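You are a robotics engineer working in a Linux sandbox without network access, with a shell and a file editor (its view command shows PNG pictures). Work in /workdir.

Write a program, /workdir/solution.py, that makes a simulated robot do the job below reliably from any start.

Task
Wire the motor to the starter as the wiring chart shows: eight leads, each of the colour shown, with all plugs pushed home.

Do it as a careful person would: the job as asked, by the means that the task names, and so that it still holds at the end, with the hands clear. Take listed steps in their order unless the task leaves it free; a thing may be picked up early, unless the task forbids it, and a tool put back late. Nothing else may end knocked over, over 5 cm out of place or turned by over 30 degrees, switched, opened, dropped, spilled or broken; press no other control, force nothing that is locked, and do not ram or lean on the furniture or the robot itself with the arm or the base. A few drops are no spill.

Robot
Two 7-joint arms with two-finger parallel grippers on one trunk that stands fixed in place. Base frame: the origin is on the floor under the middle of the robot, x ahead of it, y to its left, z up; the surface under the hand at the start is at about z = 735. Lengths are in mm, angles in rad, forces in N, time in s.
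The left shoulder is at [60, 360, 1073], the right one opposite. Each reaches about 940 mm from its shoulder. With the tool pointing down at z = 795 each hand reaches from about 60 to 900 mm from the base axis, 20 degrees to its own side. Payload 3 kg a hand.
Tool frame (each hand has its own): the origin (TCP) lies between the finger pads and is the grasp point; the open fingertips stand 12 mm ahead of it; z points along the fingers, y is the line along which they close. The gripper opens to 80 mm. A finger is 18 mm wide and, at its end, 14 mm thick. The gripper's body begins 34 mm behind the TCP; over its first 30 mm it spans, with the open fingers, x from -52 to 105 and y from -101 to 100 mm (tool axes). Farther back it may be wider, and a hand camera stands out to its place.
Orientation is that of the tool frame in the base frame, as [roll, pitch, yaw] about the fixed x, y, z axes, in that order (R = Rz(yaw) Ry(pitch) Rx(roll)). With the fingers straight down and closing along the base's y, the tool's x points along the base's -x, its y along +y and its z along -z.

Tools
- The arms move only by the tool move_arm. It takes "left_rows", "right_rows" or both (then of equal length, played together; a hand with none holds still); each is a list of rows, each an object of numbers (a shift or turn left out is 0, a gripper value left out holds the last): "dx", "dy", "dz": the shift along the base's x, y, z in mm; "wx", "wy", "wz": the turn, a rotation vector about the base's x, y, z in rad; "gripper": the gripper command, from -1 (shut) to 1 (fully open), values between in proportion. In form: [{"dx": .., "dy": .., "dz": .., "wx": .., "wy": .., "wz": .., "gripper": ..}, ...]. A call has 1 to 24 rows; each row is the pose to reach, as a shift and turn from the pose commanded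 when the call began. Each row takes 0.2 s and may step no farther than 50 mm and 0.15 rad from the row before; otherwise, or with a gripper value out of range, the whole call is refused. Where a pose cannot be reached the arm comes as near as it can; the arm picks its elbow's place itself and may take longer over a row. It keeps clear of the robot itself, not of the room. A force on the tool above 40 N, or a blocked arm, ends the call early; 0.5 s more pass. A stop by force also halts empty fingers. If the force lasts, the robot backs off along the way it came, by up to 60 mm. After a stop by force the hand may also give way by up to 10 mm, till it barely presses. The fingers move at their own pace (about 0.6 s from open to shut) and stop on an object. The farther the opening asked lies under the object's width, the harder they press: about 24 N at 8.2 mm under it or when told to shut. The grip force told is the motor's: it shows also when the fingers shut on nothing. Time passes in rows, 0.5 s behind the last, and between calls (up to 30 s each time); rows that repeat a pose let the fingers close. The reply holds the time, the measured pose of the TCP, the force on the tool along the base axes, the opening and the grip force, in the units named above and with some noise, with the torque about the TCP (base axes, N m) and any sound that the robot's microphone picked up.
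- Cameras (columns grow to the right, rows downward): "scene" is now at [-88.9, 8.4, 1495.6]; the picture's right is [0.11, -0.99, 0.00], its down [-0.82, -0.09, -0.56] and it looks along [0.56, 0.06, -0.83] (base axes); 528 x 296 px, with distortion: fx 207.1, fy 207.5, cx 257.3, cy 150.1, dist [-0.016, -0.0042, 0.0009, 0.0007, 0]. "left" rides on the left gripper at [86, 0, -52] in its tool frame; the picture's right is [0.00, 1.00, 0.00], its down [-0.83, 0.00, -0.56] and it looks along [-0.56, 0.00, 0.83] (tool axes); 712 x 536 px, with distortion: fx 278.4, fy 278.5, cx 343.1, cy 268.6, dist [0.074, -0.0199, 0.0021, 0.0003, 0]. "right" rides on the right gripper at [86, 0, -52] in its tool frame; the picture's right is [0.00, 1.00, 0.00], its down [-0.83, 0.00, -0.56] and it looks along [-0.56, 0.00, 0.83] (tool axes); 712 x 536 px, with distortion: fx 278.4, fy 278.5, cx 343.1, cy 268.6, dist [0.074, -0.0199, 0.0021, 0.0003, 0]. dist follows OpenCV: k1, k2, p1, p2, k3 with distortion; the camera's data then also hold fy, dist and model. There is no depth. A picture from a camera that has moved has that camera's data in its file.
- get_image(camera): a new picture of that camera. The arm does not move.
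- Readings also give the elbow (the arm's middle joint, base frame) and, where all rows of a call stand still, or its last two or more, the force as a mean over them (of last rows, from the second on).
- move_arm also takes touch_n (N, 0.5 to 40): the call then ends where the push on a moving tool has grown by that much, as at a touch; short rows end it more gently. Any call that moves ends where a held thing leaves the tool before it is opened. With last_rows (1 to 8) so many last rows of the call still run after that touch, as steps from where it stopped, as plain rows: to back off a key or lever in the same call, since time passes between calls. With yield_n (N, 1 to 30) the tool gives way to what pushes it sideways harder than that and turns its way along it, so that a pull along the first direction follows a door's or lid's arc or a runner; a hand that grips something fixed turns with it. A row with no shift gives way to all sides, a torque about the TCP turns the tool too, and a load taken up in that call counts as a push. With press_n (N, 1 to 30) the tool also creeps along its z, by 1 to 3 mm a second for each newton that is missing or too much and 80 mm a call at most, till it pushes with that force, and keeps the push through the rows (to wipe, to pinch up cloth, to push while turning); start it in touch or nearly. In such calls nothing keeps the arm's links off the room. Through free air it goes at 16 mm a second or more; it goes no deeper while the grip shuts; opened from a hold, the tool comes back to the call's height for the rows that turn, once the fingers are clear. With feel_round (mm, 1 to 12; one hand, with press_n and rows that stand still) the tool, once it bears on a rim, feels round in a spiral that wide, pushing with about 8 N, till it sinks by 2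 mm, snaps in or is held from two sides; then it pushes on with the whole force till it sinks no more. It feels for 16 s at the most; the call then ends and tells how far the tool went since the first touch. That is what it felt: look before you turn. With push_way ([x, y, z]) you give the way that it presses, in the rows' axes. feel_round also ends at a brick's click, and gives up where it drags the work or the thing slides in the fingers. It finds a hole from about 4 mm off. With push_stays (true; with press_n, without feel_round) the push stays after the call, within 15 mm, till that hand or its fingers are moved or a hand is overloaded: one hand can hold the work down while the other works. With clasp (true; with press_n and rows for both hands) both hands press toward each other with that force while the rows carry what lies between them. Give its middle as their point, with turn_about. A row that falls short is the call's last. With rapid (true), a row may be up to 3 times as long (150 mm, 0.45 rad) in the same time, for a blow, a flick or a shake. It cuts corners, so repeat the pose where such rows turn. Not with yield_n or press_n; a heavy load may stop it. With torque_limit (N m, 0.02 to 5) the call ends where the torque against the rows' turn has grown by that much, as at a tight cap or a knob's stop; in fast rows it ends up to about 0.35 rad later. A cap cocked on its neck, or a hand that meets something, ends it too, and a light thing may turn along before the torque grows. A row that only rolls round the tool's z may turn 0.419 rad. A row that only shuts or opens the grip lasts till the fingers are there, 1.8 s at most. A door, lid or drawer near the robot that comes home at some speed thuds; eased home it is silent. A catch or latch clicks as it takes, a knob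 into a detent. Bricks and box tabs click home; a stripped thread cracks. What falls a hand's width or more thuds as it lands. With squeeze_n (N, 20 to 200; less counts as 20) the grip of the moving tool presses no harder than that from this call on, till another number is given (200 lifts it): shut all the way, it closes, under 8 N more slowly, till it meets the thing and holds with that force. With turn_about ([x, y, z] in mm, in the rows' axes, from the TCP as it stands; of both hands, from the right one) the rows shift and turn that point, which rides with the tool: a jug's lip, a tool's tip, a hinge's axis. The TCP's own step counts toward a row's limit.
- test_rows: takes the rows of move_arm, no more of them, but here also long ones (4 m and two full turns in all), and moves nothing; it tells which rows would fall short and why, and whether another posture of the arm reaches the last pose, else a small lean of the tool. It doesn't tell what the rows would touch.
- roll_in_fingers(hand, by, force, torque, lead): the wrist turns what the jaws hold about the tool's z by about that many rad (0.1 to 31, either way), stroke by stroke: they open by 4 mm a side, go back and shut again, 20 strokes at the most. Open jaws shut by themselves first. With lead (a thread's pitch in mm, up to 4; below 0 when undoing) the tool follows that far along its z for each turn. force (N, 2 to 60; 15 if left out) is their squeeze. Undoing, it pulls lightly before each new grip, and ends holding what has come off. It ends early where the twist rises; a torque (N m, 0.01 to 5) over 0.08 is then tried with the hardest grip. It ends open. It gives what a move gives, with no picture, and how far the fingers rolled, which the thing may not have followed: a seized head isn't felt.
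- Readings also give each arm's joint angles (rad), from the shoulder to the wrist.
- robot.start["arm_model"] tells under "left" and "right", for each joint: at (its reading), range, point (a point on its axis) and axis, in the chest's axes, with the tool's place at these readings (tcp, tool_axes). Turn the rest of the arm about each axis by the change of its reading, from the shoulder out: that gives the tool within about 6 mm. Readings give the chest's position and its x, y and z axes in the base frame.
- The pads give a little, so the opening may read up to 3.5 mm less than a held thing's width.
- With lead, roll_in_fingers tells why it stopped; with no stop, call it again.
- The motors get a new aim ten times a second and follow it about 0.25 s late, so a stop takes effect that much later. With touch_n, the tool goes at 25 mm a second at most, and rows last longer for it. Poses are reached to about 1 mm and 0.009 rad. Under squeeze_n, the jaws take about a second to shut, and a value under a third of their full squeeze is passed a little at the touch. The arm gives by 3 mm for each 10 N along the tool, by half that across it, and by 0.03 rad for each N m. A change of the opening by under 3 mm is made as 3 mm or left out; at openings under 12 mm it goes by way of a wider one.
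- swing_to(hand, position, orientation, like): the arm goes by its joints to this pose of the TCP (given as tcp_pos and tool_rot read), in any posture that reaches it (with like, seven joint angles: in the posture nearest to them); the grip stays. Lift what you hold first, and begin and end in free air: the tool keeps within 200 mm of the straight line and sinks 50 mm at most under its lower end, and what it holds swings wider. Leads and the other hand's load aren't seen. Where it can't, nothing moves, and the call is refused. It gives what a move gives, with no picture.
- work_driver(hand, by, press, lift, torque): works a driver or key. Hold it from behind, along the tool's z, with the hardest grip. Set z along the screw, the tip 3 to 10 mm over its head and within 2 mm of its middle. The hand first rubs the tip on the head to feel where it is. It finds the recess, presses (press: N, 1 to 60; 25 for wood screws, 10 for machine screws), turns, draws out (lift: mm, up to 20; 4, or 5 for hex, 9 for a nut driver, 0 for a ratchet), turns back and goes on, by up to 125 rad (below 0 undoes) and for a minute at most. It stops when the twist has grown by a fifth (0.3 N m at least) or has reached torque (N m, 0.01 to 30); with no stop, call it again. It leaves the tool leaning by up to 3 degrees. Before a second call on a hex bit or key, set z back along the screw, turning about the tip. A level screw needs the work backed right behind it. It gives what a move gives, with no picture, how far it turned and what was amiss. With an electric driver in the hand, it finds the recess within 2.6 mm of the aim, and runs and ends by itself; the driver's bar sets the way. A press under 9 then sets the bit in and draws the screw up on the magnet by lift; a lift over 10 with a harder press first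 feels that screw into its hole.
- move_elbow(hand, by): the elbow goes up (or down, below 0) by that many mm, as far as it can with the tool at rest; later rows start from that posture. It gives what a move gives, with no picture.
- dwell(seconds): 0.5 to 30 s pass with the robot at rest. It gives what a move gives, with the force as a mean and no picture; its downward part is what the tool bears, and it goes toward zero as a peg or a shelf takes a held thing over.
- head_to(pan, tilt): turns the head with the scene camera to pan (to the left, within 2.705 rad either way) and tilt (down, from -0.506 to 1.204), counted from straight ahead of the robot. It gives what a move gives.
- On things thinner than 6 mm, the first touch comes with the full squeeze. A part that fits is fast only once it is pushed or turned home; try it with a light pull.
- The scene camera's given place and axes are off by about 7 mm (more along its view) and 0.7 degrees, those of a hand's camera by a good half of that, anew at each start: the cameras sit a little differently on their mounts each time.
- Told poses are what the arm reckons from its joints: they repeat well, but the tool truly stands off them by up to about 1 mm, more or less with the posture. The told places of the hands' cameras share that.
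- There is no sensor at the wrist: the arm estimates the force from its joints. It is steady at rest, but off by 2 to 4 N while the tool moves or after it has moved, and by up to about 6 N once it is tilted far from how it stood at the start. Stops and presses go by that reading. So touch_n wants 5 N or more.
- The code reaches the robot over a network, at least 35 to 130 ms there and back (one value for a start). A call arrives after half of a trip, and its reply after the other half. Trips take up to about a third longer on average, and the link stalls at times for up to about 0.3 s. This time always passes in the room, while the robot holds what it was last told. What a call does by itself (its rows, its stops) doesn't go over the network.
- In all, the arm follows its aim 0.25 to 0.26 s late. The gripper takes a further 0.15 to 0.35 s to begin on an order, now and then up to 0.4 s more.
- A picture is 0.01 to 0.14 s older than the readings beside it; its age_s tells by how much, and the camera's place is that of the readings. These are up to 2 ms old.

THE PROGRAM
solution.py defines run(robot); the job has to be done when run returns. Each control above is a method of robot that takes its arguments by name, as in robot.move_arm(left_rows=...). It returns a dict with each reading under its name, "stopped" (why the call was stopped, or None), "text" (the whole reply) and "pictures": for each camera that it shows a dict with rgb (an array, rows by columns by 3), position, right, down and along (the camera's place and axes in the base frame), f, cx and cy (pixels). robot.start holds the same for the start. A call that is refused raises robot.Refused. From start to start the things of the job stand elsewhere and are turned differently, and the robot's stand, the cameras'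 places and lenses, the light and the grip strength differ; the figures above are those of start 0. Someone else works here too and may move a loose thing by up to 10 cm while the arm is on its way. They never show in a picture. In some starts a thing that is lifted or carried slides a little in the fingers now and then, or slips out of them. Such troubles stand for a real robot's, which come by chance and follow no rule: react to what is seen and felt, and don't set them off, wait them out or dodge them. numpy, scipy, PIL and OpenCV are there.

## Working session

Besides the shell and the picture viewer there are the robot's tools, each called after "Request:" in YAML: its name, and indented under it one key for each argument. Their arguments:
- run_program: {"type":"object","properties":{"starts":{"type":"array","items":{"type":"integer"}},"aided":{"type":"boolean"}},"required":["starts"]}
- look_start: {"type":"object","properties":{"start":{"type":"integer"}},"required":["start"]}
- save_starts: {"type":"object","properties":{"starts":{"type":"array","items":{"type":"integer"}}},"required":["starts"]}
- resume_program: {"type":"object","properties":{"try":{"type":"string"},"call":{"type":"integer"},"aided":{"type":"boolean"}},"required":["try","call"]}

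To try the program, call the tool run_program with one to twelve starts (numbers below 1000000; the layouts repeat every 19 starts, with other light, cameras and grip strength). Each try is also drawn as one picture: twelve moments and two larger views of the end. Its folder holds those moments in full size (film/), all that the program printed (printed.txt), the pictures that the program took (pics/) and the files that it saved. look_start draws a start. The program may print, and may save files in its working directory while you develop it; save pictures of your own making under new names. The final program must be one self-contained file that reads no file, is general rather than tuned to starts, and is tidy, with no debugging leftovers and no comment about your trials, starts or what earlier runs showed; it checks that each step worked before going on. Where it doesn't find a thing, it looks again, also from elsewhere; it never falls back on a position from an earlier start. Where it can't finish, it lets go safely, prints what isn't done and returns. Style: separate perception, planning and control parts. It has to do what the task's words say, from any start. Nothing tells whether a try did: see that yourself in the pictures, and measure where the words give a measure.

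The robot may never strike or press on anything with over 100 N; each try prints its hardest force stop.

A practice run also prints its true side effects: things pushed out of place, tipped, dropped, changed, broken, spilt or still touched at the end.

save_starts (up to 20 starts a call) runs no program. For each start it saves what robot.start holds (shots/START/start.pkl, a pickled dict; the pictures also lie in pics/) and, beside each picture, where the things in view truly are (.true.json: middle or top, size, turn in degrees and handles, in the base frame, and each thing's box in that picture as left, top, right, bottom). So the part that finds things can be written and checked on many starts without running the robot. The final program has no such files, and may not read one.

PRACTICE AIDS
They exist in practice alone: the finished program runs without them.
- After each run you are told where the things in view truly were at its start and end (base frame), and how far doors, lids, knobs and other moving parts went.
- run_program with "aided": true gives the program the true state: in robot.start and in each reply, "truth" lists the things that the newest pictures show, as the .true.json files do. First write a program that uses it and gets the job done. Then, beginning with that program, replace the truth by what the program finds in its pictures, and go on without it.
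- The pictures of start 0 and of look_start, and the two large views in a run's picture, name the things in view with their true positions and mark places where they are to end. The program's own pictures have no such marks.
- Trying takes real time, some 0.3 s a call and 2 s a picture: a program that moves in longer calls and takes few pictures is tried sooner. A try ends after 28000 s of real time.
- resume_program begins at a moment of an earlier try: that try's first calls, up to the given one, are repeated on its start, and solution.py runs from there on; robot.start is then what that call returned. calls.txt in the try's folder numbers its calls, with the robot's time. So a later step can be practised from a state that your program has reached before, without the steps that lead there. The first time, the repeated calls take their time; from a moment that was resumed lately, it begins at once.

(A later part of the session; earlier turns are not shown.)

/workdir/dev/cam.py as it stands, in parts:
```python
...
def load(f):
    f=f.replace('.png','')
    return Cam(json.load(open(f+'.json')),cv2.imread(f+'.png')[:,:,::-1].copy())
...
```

View /workdir/tmp/s0.png

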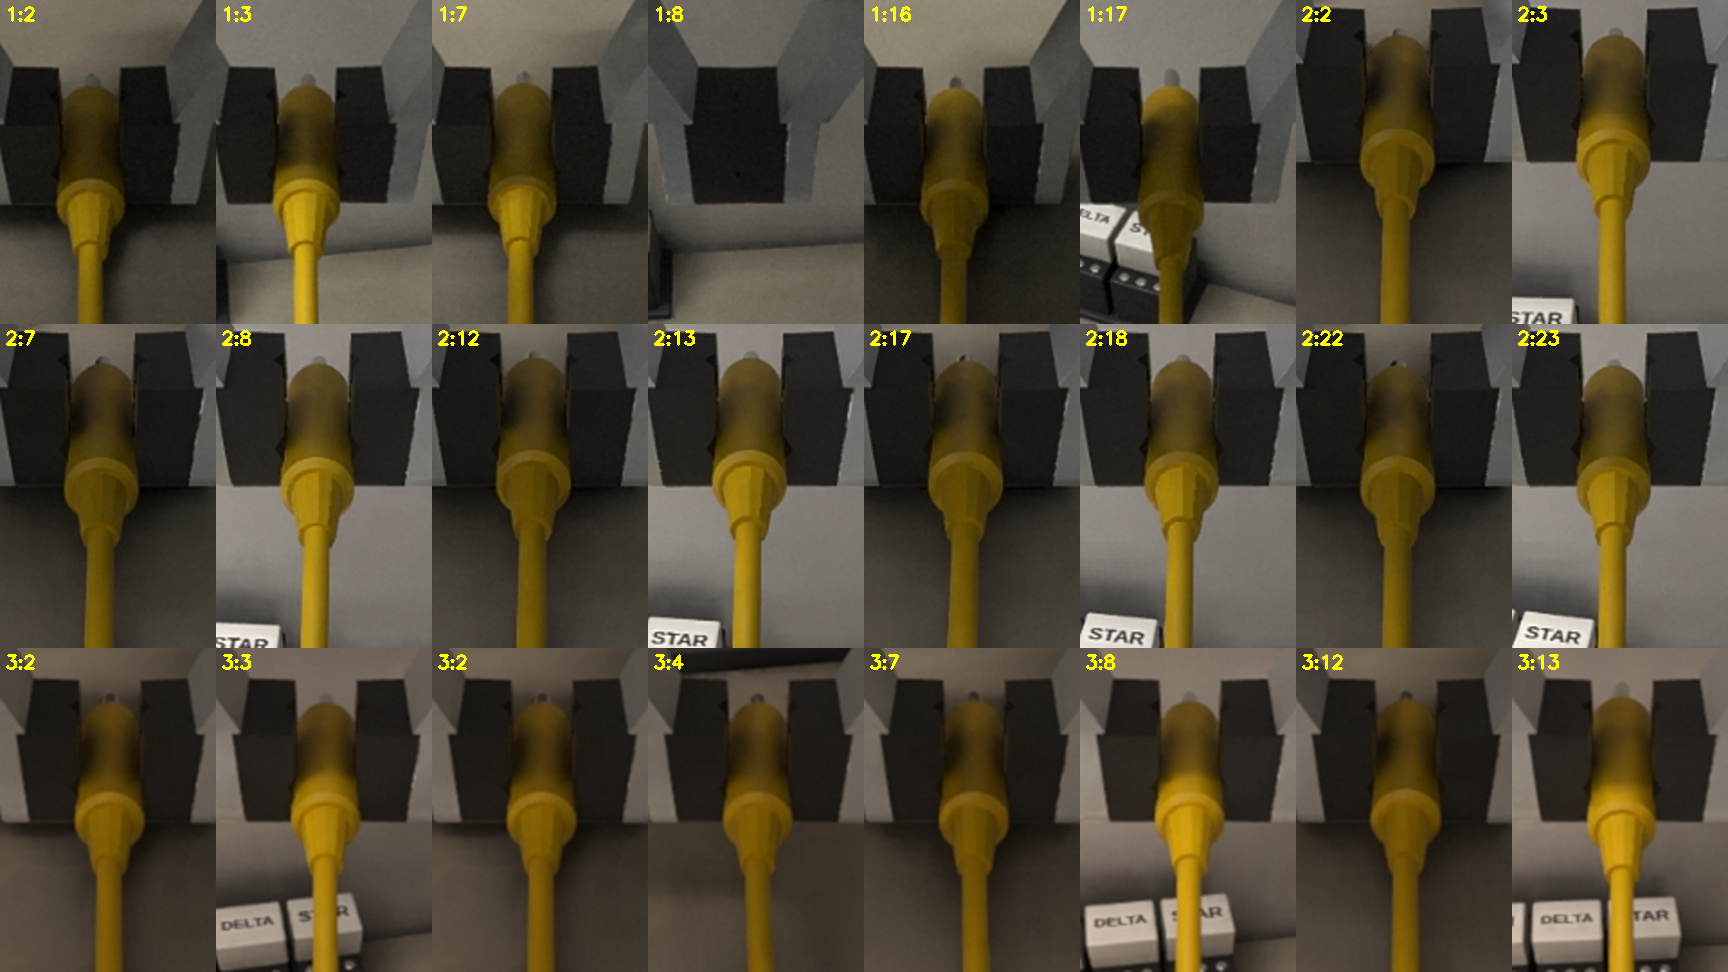

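```bash
cd /workdir; mkdir -p src; cat > src/00_head.py <<'E'
"""Wires a motor to its starter with eight patch leads, as the chart on the wall shows.

Lengths are in mm. Unless a name says otherwise, places are given in the bench frame: its origin
lies on the table under the middle of the row of sockets, x runs into the sockets, y to the left
and z up. The leads therefore lie at negative x.
"""
from dataclasses import dataclass, field

import cv2
import numpy as np
from scipy.optimize import least_squares, linear_sum_assignment
from scipy.spatial.transform import Rotation

# ----------------------------------------------------------------------------- the equipment

TABLE_HEIGHT = 735.0
SOCKET_HEIGHT = 33.5
SOCKET_Y = np.array([232.0 - 30 * i for i in range(8)] + [-22.0 - 30 * i for i in range(8)])
SOCKETS = np.stack([np.zeros(16), SOCKET_Y, np.full(16, SOCKET_HEIGHT)], axis=1)
RING_RADIUS = 6.5
BOX_HEIGHT = 60.0

X, Y, Z = np.eye(3)


def unit(v):
    return v / np.maximum(np.linalg.norm(v, axis=-1, keepdims=True), 1e-9)


def heading(yaw, pitch=0.0):
    """Unit vector that is turned by yaw to the left of x and raised by pitch."""
    return np.array([np.cos(yaw) * np.cos(pitch), np.sin(yaw) * np.cos(pitch), np.sin(pitch)])


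def wrap(angle):
    return (angle + np.pi) % (2 * np.pi) - np.pi


def hand_axes(yaw=0.0, pitch=0.0, roll=0.0):
    """Tool orientation, fingers down and camera behind, for a plug along heading(yaw, pitch)."""
    down = Rotation.from_euler("xyz", [np.pi, 0, np.pi])
    return Rotation.from_euler("ZYX", [yaw, -pitch, roll]) * down


E
cat > src/10_view.py <<'E'
# ----------------------------------------------------------------------------- perception: cameras

@dataclass
class Calibration:
    """How one arm sees the world: its camera's mounting error and where it finds the bench."""
    mount: np.ndarray = field(default_factory=lambda: np.zeros(6))
    bench: np.ndarray = field(default_factory=lambda: np.array([0.0, 0.0, TABLE_HEIGHT, 0.0]))
    gains: np.ndarray = field(default_factory=lambda: np.ones(3))

    @property
    def turn(self):
        return Rotation.from_rotvec([0, 0, self.bench[3]])

    def to_bench(self, point):
        return self.turn.apply(np.asarray(point, float) - self.bench[:3], inverse=True)

    def to_base(self, point):
        return self.turn.apply(np.asarray(point, float)) + self.bench[:3]


class View:
    """A picture with its camera placed in the bench frame."""

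    def __init__(self, picture, calibration):
        told = np.array([picture["right"], picture["down"], picture["along"]], float)
        axes = Rotation.from_rotvec(calibration.mount[3:]).as_matrix().T @ told
        self.axes = axes @ calibration.turn.as_matrix()
        self.origin = calibration.to_bench(picture["position"] + calibration.mount[:3] @ told)
        self.focal = np.array([picture["f"], picture.get("fy", picture["f"])], float)
        self.centre = np.array([picture["cx"], picture["cy"]], float)
        self.distortion = np.asarray(picture.get("dist", np.zeros(5)), float)
        self.picture = picture
        self.gains = calibration.gains
        self._layers = {}

    def project(self, points):
        """Pixel places of points; those out of the lens's field land far outside the picture."""
        q = (np.asarray(points) - self.origin) @ self.axes.T
        depth = np.maximum(q[..., 2], 1e-3)
        x, y = q[..., 0] / depth, q[..., 1] / depth
        r2 = np.minimum(x * x + y * y, 3.5)
        k1, k2, p1, p2, k3 = self.distortion
        radial = 1 + r2 * (k1 + r2 * (k2 + r2 * k3))
        x, y = np.clip(x, -3, 3), np.clip(y, -3, 3)
        u = x * radial + 2 * p1 * x * y + p2 * (r2 + 2 * x * x)
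        v = y * radial + p1 * (r2 + 2 * y * y) + 2 * p2 * x * y
        return np.stack([u, v], axis=-1) * self.focal + self.centre

    def shows(self, points, margin=3):
        pixels = self.project(points)
        size = np.array(self.picture["rgb"].shape[1::-1])
        return np.all((pixels > margin) & (pixels < size - 1 - margin), axis=-1)

    def layer(self, name):
        """The white-balanced picture ("rgb"), its brightness ("grey") or one colour's strength."""
        if name not in self._layers:
            if name == "rgb":
                made = self.picture["rgb"].astype(np.float32) * self.gains.astype(np.float32)
            elif name == "grey":
                made = self.layer("rgb").mean(axis=2)
            else:
                made = colour_strength(self.layer("rgb"), name)
            self._layers[name] = made
        return self._layers[name]

    def sample(self, name, pixels):
        pixels = np.asarray(pixels, np.float32)
        grid = pixels if pixels.ndim == 3 else pixels.reshape(1, -1, 2)
        values = cv2.remap(self.layer(name), grid[..., 0], grid[..., 1], cv2.INTER_LINEAR,
                           borderMode=cv2.BORDER_REPLICATE)
        return values.reshape(pixels.shape[:-1] + values.shape[2:])

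    def rectify(self, name, corner, right, down, size, step):
        """The layer as it lies on a plane, from corner on over size (width, height)."""
        return self.sample(name, self.project(plane_grid(corner, right, down, size, step)))


def plane_grid(corner, right, down, size, step):
    across, along = (np.arange(0, length + step / 2, step, dtype=np.float32) for length in size)
    return corner + across[None, :, None] * right + along[:, None, None] * down


def peak_offset(before, at, after):
    """Where a parabola through three equally spaced values has its top."""
    return 0.5 * (before - after) / np.minimum(before - 2 * at + after, -1e-9)


# ----------------------------------------------------------------------------- perception: sockets

def find_socket_row(view):
    """Rough place and turn of the row of sockets, as (x, y, z, yaw) in the view's frame."""
    step, corner = 2.0, np.array([1000.0, 700.0, SOCKET_HEIGHT])
    grid = plane_grid(corner, -Y, -X, (1200, 700), step)
    grey = np.log(view.sample("grey", view.project(grid)) + 10)
    core = cv2.blur(grey, (4, 5))
    beside = np.minimum(np.roll(core, 6, axis=1), np.roll(core, -6, axis=1))
    darkness = np.clip(np.minimum(beside, np.roll(core, -12, axis=0)) - core, 0, 0.6)
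    darkness *= view.shows(grid)
    padded = np.pad(darkness, 130)
    rows, columns = darkness.shape
    best = (0.0, None)
    for yaw in np.radians(np.arange(-20, 20.1, 1.0)):
        for scale in (0.96, 0.98, 1.0, 1.02, 1.04):
            total = np.zeros_like(darkness)
            for y in SOCKET_Y * scale / step:
                row, column = 130 + round(y * np.sin(yaw)), 130 - round(y * np.cos(yaw))
                total += padded[row:row + rows, column:column + columns]
            _, top, _, (column, row) = cv2.minMaxLoc(total)
            if top > best[0]:
                middle = view.origin + (grid[row, column] - view.origin) / scale
                best = (top, np.append(middle - SOCKET_HEIGHT * Z, yaw))
    return best[1] if best[0] > 4.0 else None


def measure_ring(view, socket, reach):
    """Where on the front plane the socket's black ring is seen, or None if it is hidden."""
    step, half = 0.25, 8.5
    if not view.shows(SOCKETS[socket], margin=15):
        return None
    offsets = np.arange(-half, half + step / 2, step)
    radius = np.hypot(*np.meshgrid(offsets, offsets))
    template = np.clip((radius - RING_RADIUS) + 0.5, 0, 1).astype(np.float32)
    mask = ((radius > 3.8) & (radius < half)).astype(np.float32)
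    span = half + reach
    patch = view.rectify("grey", SOCKETS[socket] + span * (Y + Z), -Y, -Z, (2 * span, 2 * span), step)
    match = np.nan_to_num(cv2.matchTemplate(patch, template, cv2.TM_CCOEFF_NORMED, mask=mask),
                          posinf=0, neginf=0)
    _, top, _, (column, row) = cv2.minMaxLoc(match)
    if top < 0.86 or not (0 < row < match.shape[0] - 1 and 0 < column < match.shape[1] - 1):
        return None
    right = (column + peak_offset(*match[row, column - 1:column + 2])) * step - reach
    down = (row + peak_offset(*match[row - 1:row + 2, column])) * step - reach
    return SOCKETS[socket] - right * Y - down * Z


def calibrate(pictures, guess):
    """Fits camera mounting and bench pose to the rings in several pictures; None if that fails."""
    spread = np.array([6.0, 6, 6, 0.015, 0.015, 0.015])
    fitted = guess
    for reach in (10, 6, 3):
        seen = []
        for picture in pictures:
            view = View(picture, fitted)
            rings = {s: ring for s in range(16) if (ring := measure_ring(view, s, reach)) is not None}
            if rings:
                seen.append((picture, list(rings), view.project(np.array(list(rings.values())))))
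        count = sum(len(sockets) for _, sockets, _ in seen)
        if count < 8:
            return None

        def misfit(p):
            trial = Calibration(p[:6], p[6:])
            errors = [(View(picture, trial).project(SOCKETS[sockets]) - pixels).ravel()
                      for picture, sockets, pixels in seen]
            return np.concatenate(errors + [0.3 * p[:6] / spread, [0.1 * (p[8] - TABLE_HEIGHT)]])

        result = least_squares(misfit, np.append(fitted.mount, fitted.bench), loss="soft_l1",
                               f_scale=0.4, x_scale=np.append(spread, [5, 5, 5, 0.01]))
        fitted = Calibration(result.x[:6], result.x[6:], guess.gains)
    good = np.mean(np.abs(result.fun[:2 * count]) < 1.0) > 0.85 and count >= 5 * len(pictures)
    return fitted if good else None


def white_balance(view):
    """Channel gains that make the boxes' light grey front neutral."""
    front = view.rectify("rgb", np.array([0.0, 230, 22]), -Y, -Z, (460, 12), 2.0) / view.gains
    colour = np.median(front.reshape(-1, 3), axis=0)
    return colour.mean() / colour


E
cat > src/50_arm.py <<'E'
# ----------------------------------------------------------------------------- control: the arms

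class Arm:
    """One arm, moved in the bench frame."""

    def __init__(self, rig, name):
        self.rig, self.name = rig, name
        self.side = 1 if name == "left" else -1
        self.calibration = Calibration()

    def reading(self, key):
        return self.rig.readings[f"{self.name}_{key}"]

    @property
    def position(self):
        return self.calibration.to_bench(self.reading("tcp_pos"))

    @property
    def axes(self):
        return self.calibration.turn.inv() * Rotation.from_euler("xyz", self.reading("tool_rot"))

    @property
    def gap(self):
        return self.reading("finger_gap")

    def picture(self):
        return self.rig.robot.get_image(camera=self.name)["pictures"][self.name]

    def view(self):
        return View(self.picture(), self.calibration)

    def rows(self, waypoints, opening=None, step=40.0, count=1):
        """Rows that lead through the (position, axes) waypoints; None keeps what was before."""
        start, start_axes = self.position, self.axes
        here, here_axes = start, start_axes
        rows = []
        for there, there_axes in waypoints:
            there = here if there is None else np.asarray(there, float)
            there_axes = here_axes if there_axes is None else there_axes
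            turn = (there_axes * here_axes.inv()).as_rotvec()
            n = int(np.ceil(max(np.linalg.norm(there - here) / step, np.linalg.norm(turn) / 0.13, count)))
            for part in np.arange(1, n + 1) / n:
                shift = here + part * (there - here) - start
                turned = Rotation.from_rotvec(part * turn) * here_axes * start_axes.inv()
                values = self.calibration.turn.apply([shift, turned.as_rotvec()]).ravel()
                rows.append(dict(zip(("dx", "dy", "dz", "wx", "wy", "wz"), map(float, values))))
            here, here_axes = there, there_axes
        if opening is not None:
            for row in rows:
                row["gripper"] = float(np.clip(opening / 40 - 1, -1, 1))
        return rows

    def follow(self, waypoints, opening=None, step=40.0, rest=1, **options):
        """Moves through the waypoints; tells whether nothing stopped the hand on its way."""
        rows = self.rows(waypoints, opening, step)
        return self.rig.play({self.name: rows + rows[-1:] * rest}, **options)

    def move(self, position=None, axes=None, **options):
        return self.follow([(position, axes)], **options)


class Rig:
    """The robot with its latest readings."""

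    def __init__(self, robot):
        self.robot = robot
        self.readings = robot.start
        self.sounds = ""
        self.left, self.right = Arm(self, "left"), Arm(self, "right")
        self.arms = (self.left, self.right)

    def play(self, rows_of, **options):
        """Plays rows for one or both hands, in as many calls as it takes."""
        length = max(map(len, rows_of.values()))
        rows_of = {name: rows + rows[-1:] * (length - len(rows)) for name, rows in rows_of.items()}
        self.sounds = ""
        for first in range(0, length, 24):
            call = {f"{name}_rows": [rebased(row, rows[first - 1]) if first else row
                                     for row in rows[first:first + 24]] for name, rows in rows_of.items()}
            self.readings = self.robot.move_arm(**call, **options)
            self.sounds += " ".join(line for line in self.readings["text"].splitlines() if line.startswith("heard"))
            if self.readings["stopped"]:
                return False
        return True


def rebased(row, origin):
    """The row as a shift and turn from an earlier row."""
    turn, earlier = (Rotation.from_rotvec([r["wx"], r["wy"], r["wz"]]) for r in (row, origin))
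    shift = {key: row[key] - origin[key] for key in ("dx", "dy", "dz")}
    return {**row, **shift, **dict(zip(("wx", "wy", "wz"), map(float, (turn * earlier.inv()).as_rotvec())))}


E
cat > tmp/t1.py <<'E'
import sys,pickle,time
exec(open('src/00_head.py').read()+open('src/10_view.py').read())
for s in range(19):
    d=pickle.load(open(f'shots/{s}/start.pkl','rb'))
    out=[]
    for c in('left','right'):
        t=time.time(); r=find_socket_row(View(d['pictures'][c],Calibration()))
        out.append(None if r is None else np.round(r*[1,1,1,57.3],1))
    print(s,out,round(time.time()-t,2))
E
python3 tmp/t1.py
```

```text
0 [None, None] 0.55
1 [array([672., 130.,   0.,   0.]), array([668., 142.,   0.,   0.])] 0.64
2 [None, None] 0.6
3 [None, None] 0.48
4 [None, array([570., 136.,   0.,   0.])] 0.6
5 [None, None] 0.56
6 [None, None] 0.45
7 [None, None] 0.63
8 [array([674., 144.,   0.,   0.]), array([670.5, 139.8,   6.1,   0. ])] 0.48
9 [None, None] 0.51
10 [None, None] 0.54
11 [array([674.5, 107. ,  14.4,   0. ]), None] 0.61
12 [array([722.,  84.,   0.,   0.]), array([722.,  84.,   0.,   0.])] 0.58
13 [array([670., 142.,   0.,   0.]), None] 0.56
14 [array([576., 144.,   0.,   0.]), array([576., 140.,   0.,   0.])] 0.6
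15 [None, None] 0.46
16 [array([622.,  92.,   0.,   0.]), array([618.1,  81.4,   7.7,   0. ])] 0.51
17 [None, None] 0.51
18 [array([664.,  36.,   0.,   0.]), None] 0.59
```

```bash
cd /workdir && ls -la . src dev tmp runs | head -100 && cat src/00_head.py src/10_view.py src/50_arm.py
```

```text
.:
total 40
drwxr-xr-x  9 agent agent 4096 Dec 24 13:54 .
drwxr-xr-x 22 root  root  4096 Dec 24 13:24 ..
drwxr-xr-x  2 agent agent 4096 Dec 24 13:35 dev
drwxr-xr-x  2 agent agent 4096 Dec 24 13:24 pics
drwxr-xr-x 21 agent agent 4096 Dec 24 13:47 runs
drwxr-xr-x 21 agent agent 4096 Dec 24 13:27 shots
-rw-r--r--  1 agent agent 3167 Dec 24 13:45 solution.py
drwxr-xr-x  2 agent agent 4096 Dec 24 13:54 src
drwxr-xr-x  3 agent agent 4096 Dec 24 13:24 start0
drwxr-xr-x  2 agent agent 4096 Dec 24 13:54 tmp

dev:
total 28
drwxr-xr-x 2 agent agent 4096 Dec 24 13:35 .
drwxr-xr-x 9 agent agent 4096 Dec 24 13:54 ..
-rw-r--r-- 1 agent agent 2692 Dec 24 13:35 cal0.py
-rw-r--r-- 1 agent agent 1260 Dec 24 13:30 cam.py
-rw-r--r-- 1 agent agent 1895 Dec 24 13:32 explib.py
-rw-r--r-- 1 agent agent  754 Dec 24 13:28 sheet.py
-rw-r--r-- 1 agent agent  774 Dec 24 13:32 vl.py

runs:
total 84
drwxr-xr-x 21 agent agent 4096 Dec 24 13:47 .
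drwxr-xr-x  9 agent agent 4096 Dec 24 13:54 ..
drwxr-xr-x  3 agent agent 4096 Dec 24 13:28 002_start1
drwxr-xr-x  4 agent agent 4096 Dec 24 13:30 003_start0
drwxr-xr-x  4 agent agent 4096 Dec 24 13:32 004_start0
drwxr-xr-x  4 agent agent 4096 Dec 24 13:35 005_start0
drwxr-xr-x  4 agent agent 4096 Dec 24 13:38 006_start0
drwxr-xr-x  4 agent agent 4096 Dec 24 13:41 007_start0
drwxr-xr-x  4 agent agent 4096 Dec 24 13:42 008_start0
drwxr-xr-x  4 agent agent 4096 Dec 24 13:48 009_start1
drwxr-xr-x  4 agent agent 4096 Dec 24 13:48 009_start10
drwxr-xr-x  4 agent agent 4096 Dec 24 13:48 009_start11
drwxr-xr-x  4 agent agent 4096 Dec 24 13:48 009_start12
drwxr-xr-x  4 agent agent 4096 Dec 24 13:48 009_start2
drwxr-xr-x  4 agent agent 4096 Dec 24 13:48 009_start3
drwxr-xr-x  4 agent agent 4096 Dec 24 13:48 009_start4
drwxr-xr-x  4 agent agent 4096 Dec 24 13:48 009_start5
drwxr-xr-x  4 agent agent 4096 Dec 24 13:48 009_start6
drwxr-xr-x  4 agent agent 4096 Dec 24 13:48 009_start7
drwxr-xr-x  4 agent agent 4096 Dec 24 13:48 009_start8
drwxr-xr-x  4 agent agent 4096 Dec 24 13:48 009_start9

src:
total 24
drwxr-xr-x 2 agent agent 4096 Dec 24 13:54 .
drwxr-xr-x 9 agent agent 4096 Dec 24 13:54 ..
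-rw-r--r-- 1 agent agent 1522 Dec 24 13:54 00_head.py
-rw-r--r-- 1 agent agent 8162 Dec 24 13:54 10_view.py
-rw-r--r-- 1 agent agent 4000 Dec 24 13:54 50_arm.py

tmp:
total 2616
drwxr-xr-x 2 agent agent    4096 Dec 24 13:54 .
drwxr-xr-x 9 agent agent    4096 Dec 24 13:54 ..
-rw-r--r-- 1 agent agent    1039 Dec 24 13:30 a.py
-rw-r--r-- 1 agent agent    1272 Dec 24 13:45 e.py
-rw-r--r-- 1 agent agent 1838764 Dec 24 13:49 s0.png
-rw-r--r-- 1 agent agent  815363 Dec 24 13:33 s1.png
-rw-r--r-- 1 agent agent     392 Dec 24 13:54 t1.py
"""Wires a motor to its starter with eight patch leads, as the chart on the wall shows.

Lengths are in mm. Unless a name says otherwise, places are given in the bench frame: its origin
lies on the table under the middle of the row of sockets, x runs into the sockets, y to the left
and z up. The leads therefore lie at negative x.
"""
from dataclasses import dataclass, field

import cv2
import numpy as np
from scipy.optimize import least_squares, linear_sum_assignment
from scipy.spatial.transform import Rotation

# ----------------------------------------------------------------------------- the equipment

TABLE_HEIGHT = 735.0
SOCKET_HEIGHT = 33.5
SOCKET_Y = np.array([232.0 - 30 * i for i in range(8)] + [-22.0 - 30 * i for i in range(8)])
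SOCKETS = np.stack([np.zeros(16), SOCKET_Y, np.full(16, SOCKET_HEIGHT)], axis=1)
RING_RADIUS = 6.5
BOX_HEIGHT = 60.0

X, Y, Z = np.eye(3)


def unit(v):
    return v / np.maximum(np.linalg.norm(v, axis=-1, keepdims=True), 1e-9)


def heading(yaw, pitch=0.0):
    """Unit vector that is turned by yaw to the left of x and raised by pitch."""
    return np.array([np.cos(yaw) * np.cos(pitch), np.sin(yaw) * np.cos(pitch), np.sin(pitch)])


def wrap(angle):
    return (angle + np.pi) % (2 * np.pi) - np.pi


def hand_axes(yaw=0.0, pitch=0.0, roll=0.0):
    """Tool orientation, fingers down and camera behind, for a plug along heading(yaw, pitch)."""
    down = Rotation.from_euler("xyz", [np.pi, 0, np.pi])
    return Rotation.from_euler("ZYX", [yaw, -pitch, roll]) * down


# ----------------------------------------------------------------------------- perception: cameras

@dataclass
class Calibration:
    """How one arm sees the world: its camera's mounting error and where it finds the bench."""
    mount: np.ndarray = field(default_factory=lambda: np.zeros(6))
    bench: np.ndarray = field(default_factory=lambda: np.array([0.0, 0.0, TABLE_HEIGHT, 0.0]))
    gains: np.ndarray = field(default_factory=lambda: np.ones(3))

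    @property
    def turn(self):
        return Rotation.from_rotvec([0, 0, self.bench[3]])

    def to_bench(self, point):
        return self.turn.apply(np.asarray(point, float) - self.bench[:3], inverse=True)

    def to_base(self, point):
        return self.turn.apply(np.asarray(point, float)) + self.bench[:3]


class View:
    """A picture with its camera placed in the bench frame."""

    def __init__(self, picture, calibration):
        told = np.array([picture["right"], picture["down"], picture["along"]], float)
        axes = Rotation.from_rotvec(calibration.mount[3:]).as_matrix().T @ told
        self.axes = axes @ calibration.turn.as_matrix()
        self.origin = calibration.to_bench(picture["position"] + calibration.mount[:3] @ told)
        self.focal = np.array([picture["f"], picture.get("fy", picture["f"])], float)
        self.centre = np.array([picture["cx"], picture["cy"]], float)
        self.distortion = np.asarray(picture.get("dist", np.zeros(5)), float)
        self.picture = picture
        self.gains = calibration.gains
        self._layers = {}

    def project(self, points):
        """Pixel places of points; those out of the lens's field land far outside the picture."""
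        q = (np.asarray(points) - self.origin) @ self.axes.T
        depth = np.maximum(q[..., 2], 1e-3)
        x, y = q[..., 0] / depth, q[..., 1] / depth
        r2 = np.minimum(x * x + y * y, 3.5)
        k1, k2, p1, p2, k3 = self.distortion
        radial = 1 + r2 * (k1 + r2 * (k2 + r2 * k3))
        x, y = np.clip(x, -3, 3), np.clip(y, -3, 3)
        u = x * radial + 2 * p1 * x * y + p2 * (r2 + 2 * x * x)
        v = y * radial + p1 * (r2 + 2 * y * y) + 2 * p2 * x * y
        return np.stack([u, v], axis=-1) * self.focal + self.centre

    def shows(self, points, margin=3):
        pixels = self.project(points)
        size = np.array(self.picture["rgb"].shape[1::-1])
        return np.all((pixels > margin) & (pixels < size - 1 - margin), axis=-1)

    def layer(self, name):
        """The white-balanced picture ("rgb"), its brightness ("grey") or one colour's strength."""
        if name not in self._layers:
            if name == "rgb":
                made = self.picture["rgb"].astype(np.float32) * self.gains.astype(np.float32)
            elif name == "grey":
                made = self.layer("rgb").mean(axis=2)
            else:
                made = colour_strength(self.layer("rgb"), name)
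            self._layers[name] = made
        return self._layers[name]

    def sample(self, name, pixels):
        pixels = np.asarray(pixels, np.float32)
        grid = pixels if pixels.ndim == 3 else pixels.reshape(1, -1, 2)
        values = cv2.remap(self.layer(name), grid[..., 0], grid[..., 1], cv2.INTER_LINEAR,
                           borderMode=cv2.BORDER_REPLICATE)
        return values.reshape(pixels.shape[:-1] + values.shape[2:])

    def rectify(self, name, corner, right, down, size, step):
        """The layer as it lies on a plane, from corner on over size (width, height)."""
        return self.sample(name, self.project(plane_grid(corner, right, down, size, step)))


def plane_grid(corner, right, down, size, step):
    across, along = (np.arange(0, length + step / 2, step, dtype=np.float32) for length in size)
    return corner + across[None, :, None] * right + along[:, None, None] * down


def peak_offset(before, at, after):
    """Where a parabola through three equally spaced values has its top."""
    return 0.5 * (before - after) / np.minimum(before - 2 * at + after, -1e-9)


# ----------------------------------------------------------------------------- perception: sockets

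def find_socket_row(view):
    """Rough place and turn of the row of sockets, as (x, y, z, yaw) in the view's frame."""
    step, corner = 2.0, np.array([1000.0, 700.0, SOCKET_HEIGHT])
    grid = plane_grid(corner, -Y, -X, (1200, 700), step)
    grey = np.log(view.sample("grey", view.project(grid)) + 10)
    core = cv2.blur(grey, (4, 5))
    beside = np.minimum(np.roll(core, 6, axis=1), np.roll(core, -6, axis=1))
    darkness = np.clip(np.minimum(beside, np.roll(core, -12, axis=0)) - core, 0, 0.6)
    darkness *= view.shows(grid)
    padded = np.pad(darkness, 130)
    rows, columns = darkness.shape
    best = (0.0, None)
    for yaw in np.radians(np.arange(-20, 20.1, 1.0)):
        for scale in (0.96, 0.98, 1.0, 1.02, 1.04):
            total = np.zeros_like(darkness)
            for y in SOCKET_Y * scale / step:
                row, column = 130 + round(y * np.sin(yaw)), 130 - round(y * np.cos(yaw))
                total += padded[row:row + rows, column:column + columns]
            _, top, _, (column, row) = cv2.minMaxLoc(total)
            if top > best[0]:
                middle = view.origin + (grid[row, column] - view.origin) / scale
                best = (top, np.append(middle - SOCKET_HEIGHT * Z, yaw))
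    return best[1] if best[0] > 4.0 else None


def measure_ring(view, socket, reach):
    """Where on the front plane the socket's black ring is seen, or None if it is hidden."""
    step, half = 0.25, 8.5
    if not view.shows(SOCKETS[socket], margin=15):
        return None
    offsets = np.arange(-half, half + step / 2, step)
    radius = np.hypot(*np.meshgrid(offsets, offsets))
    template = np.clip((radius - RING_RADIUS) + 0.5, 0, 1).astype(np.float32)
    mask = ((radius > 3.8) & (radius < half)).astype(np.float32)
    span = half + reach
    patch = view.rectify("grey", SOCKETS[socket] + span * (Y + Z), -Y, -Z, (2 * span, 2 * span), step)
    match = np.nan_to_num(cv2.matchTemplate(patch, template, cv2.TM_CCOEFF_NORMED, mask=mask),
                          posinf=0, neginf=0)
    _, top, _, (column, row) = cv2.minMaxLoc(match)
    if top < 0.86 or not (0 < row < match.shape[0] - 1 and 0 < column < match.shape[1] - 1):
        return None
    right = (column + peak_offset(*match[row, column - 1:column + 2])) * step - reach
    down = (row + peak_offset(*match[row - 1:row + 2, column])) * step - reach
    return SOCKETS[socket] - right * Y - down * Z


def calibrate(pictures, guess):
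    """Fits camera mounting and bench pose to the rings in several pictures; None if that fails."""
    spread = np.array([6.0, 6, 6, 0.015, 0.015, 0.015])
    fitted = guess
    for reach in (10, 6, 3):
        seen = []
        for picture in pictures:
            view = View(picture, fitted)
            rings = {s: ring for s in range(16) if (ring := measure_ring(view, s, reach)) is not None}
            if rings:
                seen.append((picture, list(rings), view.project(np.array(list(rings.values())))))
        count = sum(len(sockets) for _, sockets, _ in seen)
        if count < 8:
            return None

        def misfit(p):
            trial = Calibration(p[:6], p[6:])
            errors = [(View(picture, trial).project(SOCKETS[sockets]) - pixels).ravel()
                      for picture, sockets, pixels in seen]
            return np.concatenate(errors + [0.3 * p[:6] / spread, [0.1 * (p[8] - TABLE_HEIGHT)]])

        result = least_squares(misfit, np.append(fitted.mount, fitted.bench), loss="soft_l1",
                               f_scale=0.4, x_scale=np.append(spread, [5, 5, 5, 0.01]))
        fitted = Calibration(result.x[:6], result.x[6:], guess.gains)
    good = np.mean(np.abs(result.fun[:2 * count]) < 1.0) > 0.85 and count >= 5 * len(pictures)
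    return fitted if good else None


def white_balance(view):
    """Channel gains that make the boxes' light grey front neutral."""
    front = view.rectify("rgb", np.array([0.0, 230, 22]), -Y, -Z, (460, 12), 2.0) / view.gains
    colour = np.median(front.reshape(-1, 3), axis=0)
    return colour.mean() / colour


# ----------------------------------------------------------------------------- control: the arms

class Arm:
    """One arm, moved in the bench frame."""

    def __init__(self, rig, name):
        self.rig, self.name = rig, name
        self.side = 1 if name == "left" else -1
        self.calibration = Calibration()

    def reading(self, key):
        return self.rig.readings[f"{self.name}_{key}"]

    @property
    def position(self):
        return self.calibration.to_bench(self.reading("tcp_pos"))

    @property
    def axes(self):
        return self.calibration.turn.inv() * Rotation.from_euler("xyz", self.reading("tool_rot"))

    @property
    def gap(self):
        return self.reading("finger_gap")

    def picture(self):
        return self.rig.robot.get_image(camera=self.name)["pictures"][self.name]

    def view(self):
        return View(self.picture(), self.calibration)

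    def rows(self, waypoints, opening=None, step=40.0, count=1):
        """Rows that lead through the (position, axes) waypoints; None keeps what was before."""
        start, start_axes = self.position, self.axes
        here, here_axes = start, start_axes
        rows = []
        for there, there_axes in waypoints:
            there = here if there is None else np.asarray(there, float)
            there_axes = here_axes if there_axes is None else there_axes
            turn = (there_axes * here_axes.inv()).as_rotvec()
            n = int(np.ceil(max(np.linalg.norm(there - here) / step, np.linalg.norm(turn) / 0.13, count)))
            for part in np.arange(1, n + 1) / n:
                shift = here + part * (there - here) - start
                turned = Rotation.from_rotvec(part * turn) * here_axes * start_axes.inv()
                values = self.calibration.turn.apply([shift, turned.as_rotvec()]).ravel()
                rows.append(dict(zip(("dx", "dy", "dz", "wx", "wy", "wz"), map(float, values))))
            here, here_axes = there, there_axes
        if opening is not None:
            for row in rows:
                row["gripper"] = float(np.clip(opening / 40 - 1, -1, 1))
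        return rows

    def follow(self, waypoints, opening=None, step=40.0, rest=1, **options):
        """Moves through the waypoints; tells whether nothing stopped the hand on its way."""
        rows = self.rows(waypoints, opening, step)
        return self.rig.play({self.name: rows + rows[-1:] * rest}, **options)

    def move(self, position=None, axes=None, **options):
        return self.follow([(position, axes)], **options)


class Rig:
    """The robot with its latest readings."""

    def __init__(self, robot):
        self.robot = robot
        self.readings = robot.start
        self.sounds = ""
        self.left, self.right = Arm(self, "left"), Arm(self, "right")
        self.arms = (self.left, self.right)

    def play(self, rows_of, **options):
        """Plays rows for one or both hands, in as many calls as it takes."""
        length = max(map(len, rows_of.values()))
        rows_of = {name: rows + rows[-1:] * (length - len(rows)) for name, rows in rows_of.items()}
        self.sounds = ""
        for first in range(0, length, 24):
            call = {f"{name}_rows": [rebased(row, rows[first - 1]) if first else row
                                     for row in rows[first:first + 24]] for name, rows in rows_of.items()}
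            self.readings = self.robot.move_arm(**call, **options)
            self.sounds += " ".join(line for line in self.readings["text"].splitlines() if line.startswith("heard"))
            if self.readings["stopped"]:
                return False
        return True


def rebased(row, origin):
    """The row as a shift and turn from an earlier row."""
    turn, earlier = (Rotation.from_rotvec([r["wx"], r["wy"], r["wz"]]) for r in (row, origin))
    shift = {key: row[key] - origin[key] for key in ("dx", "dy", "dz")}
    return {**row, **shift, **dict(zip(("wx", "wy", "wz"), map(float, (turn * earlier.inv()).as_rotvec())))}
```

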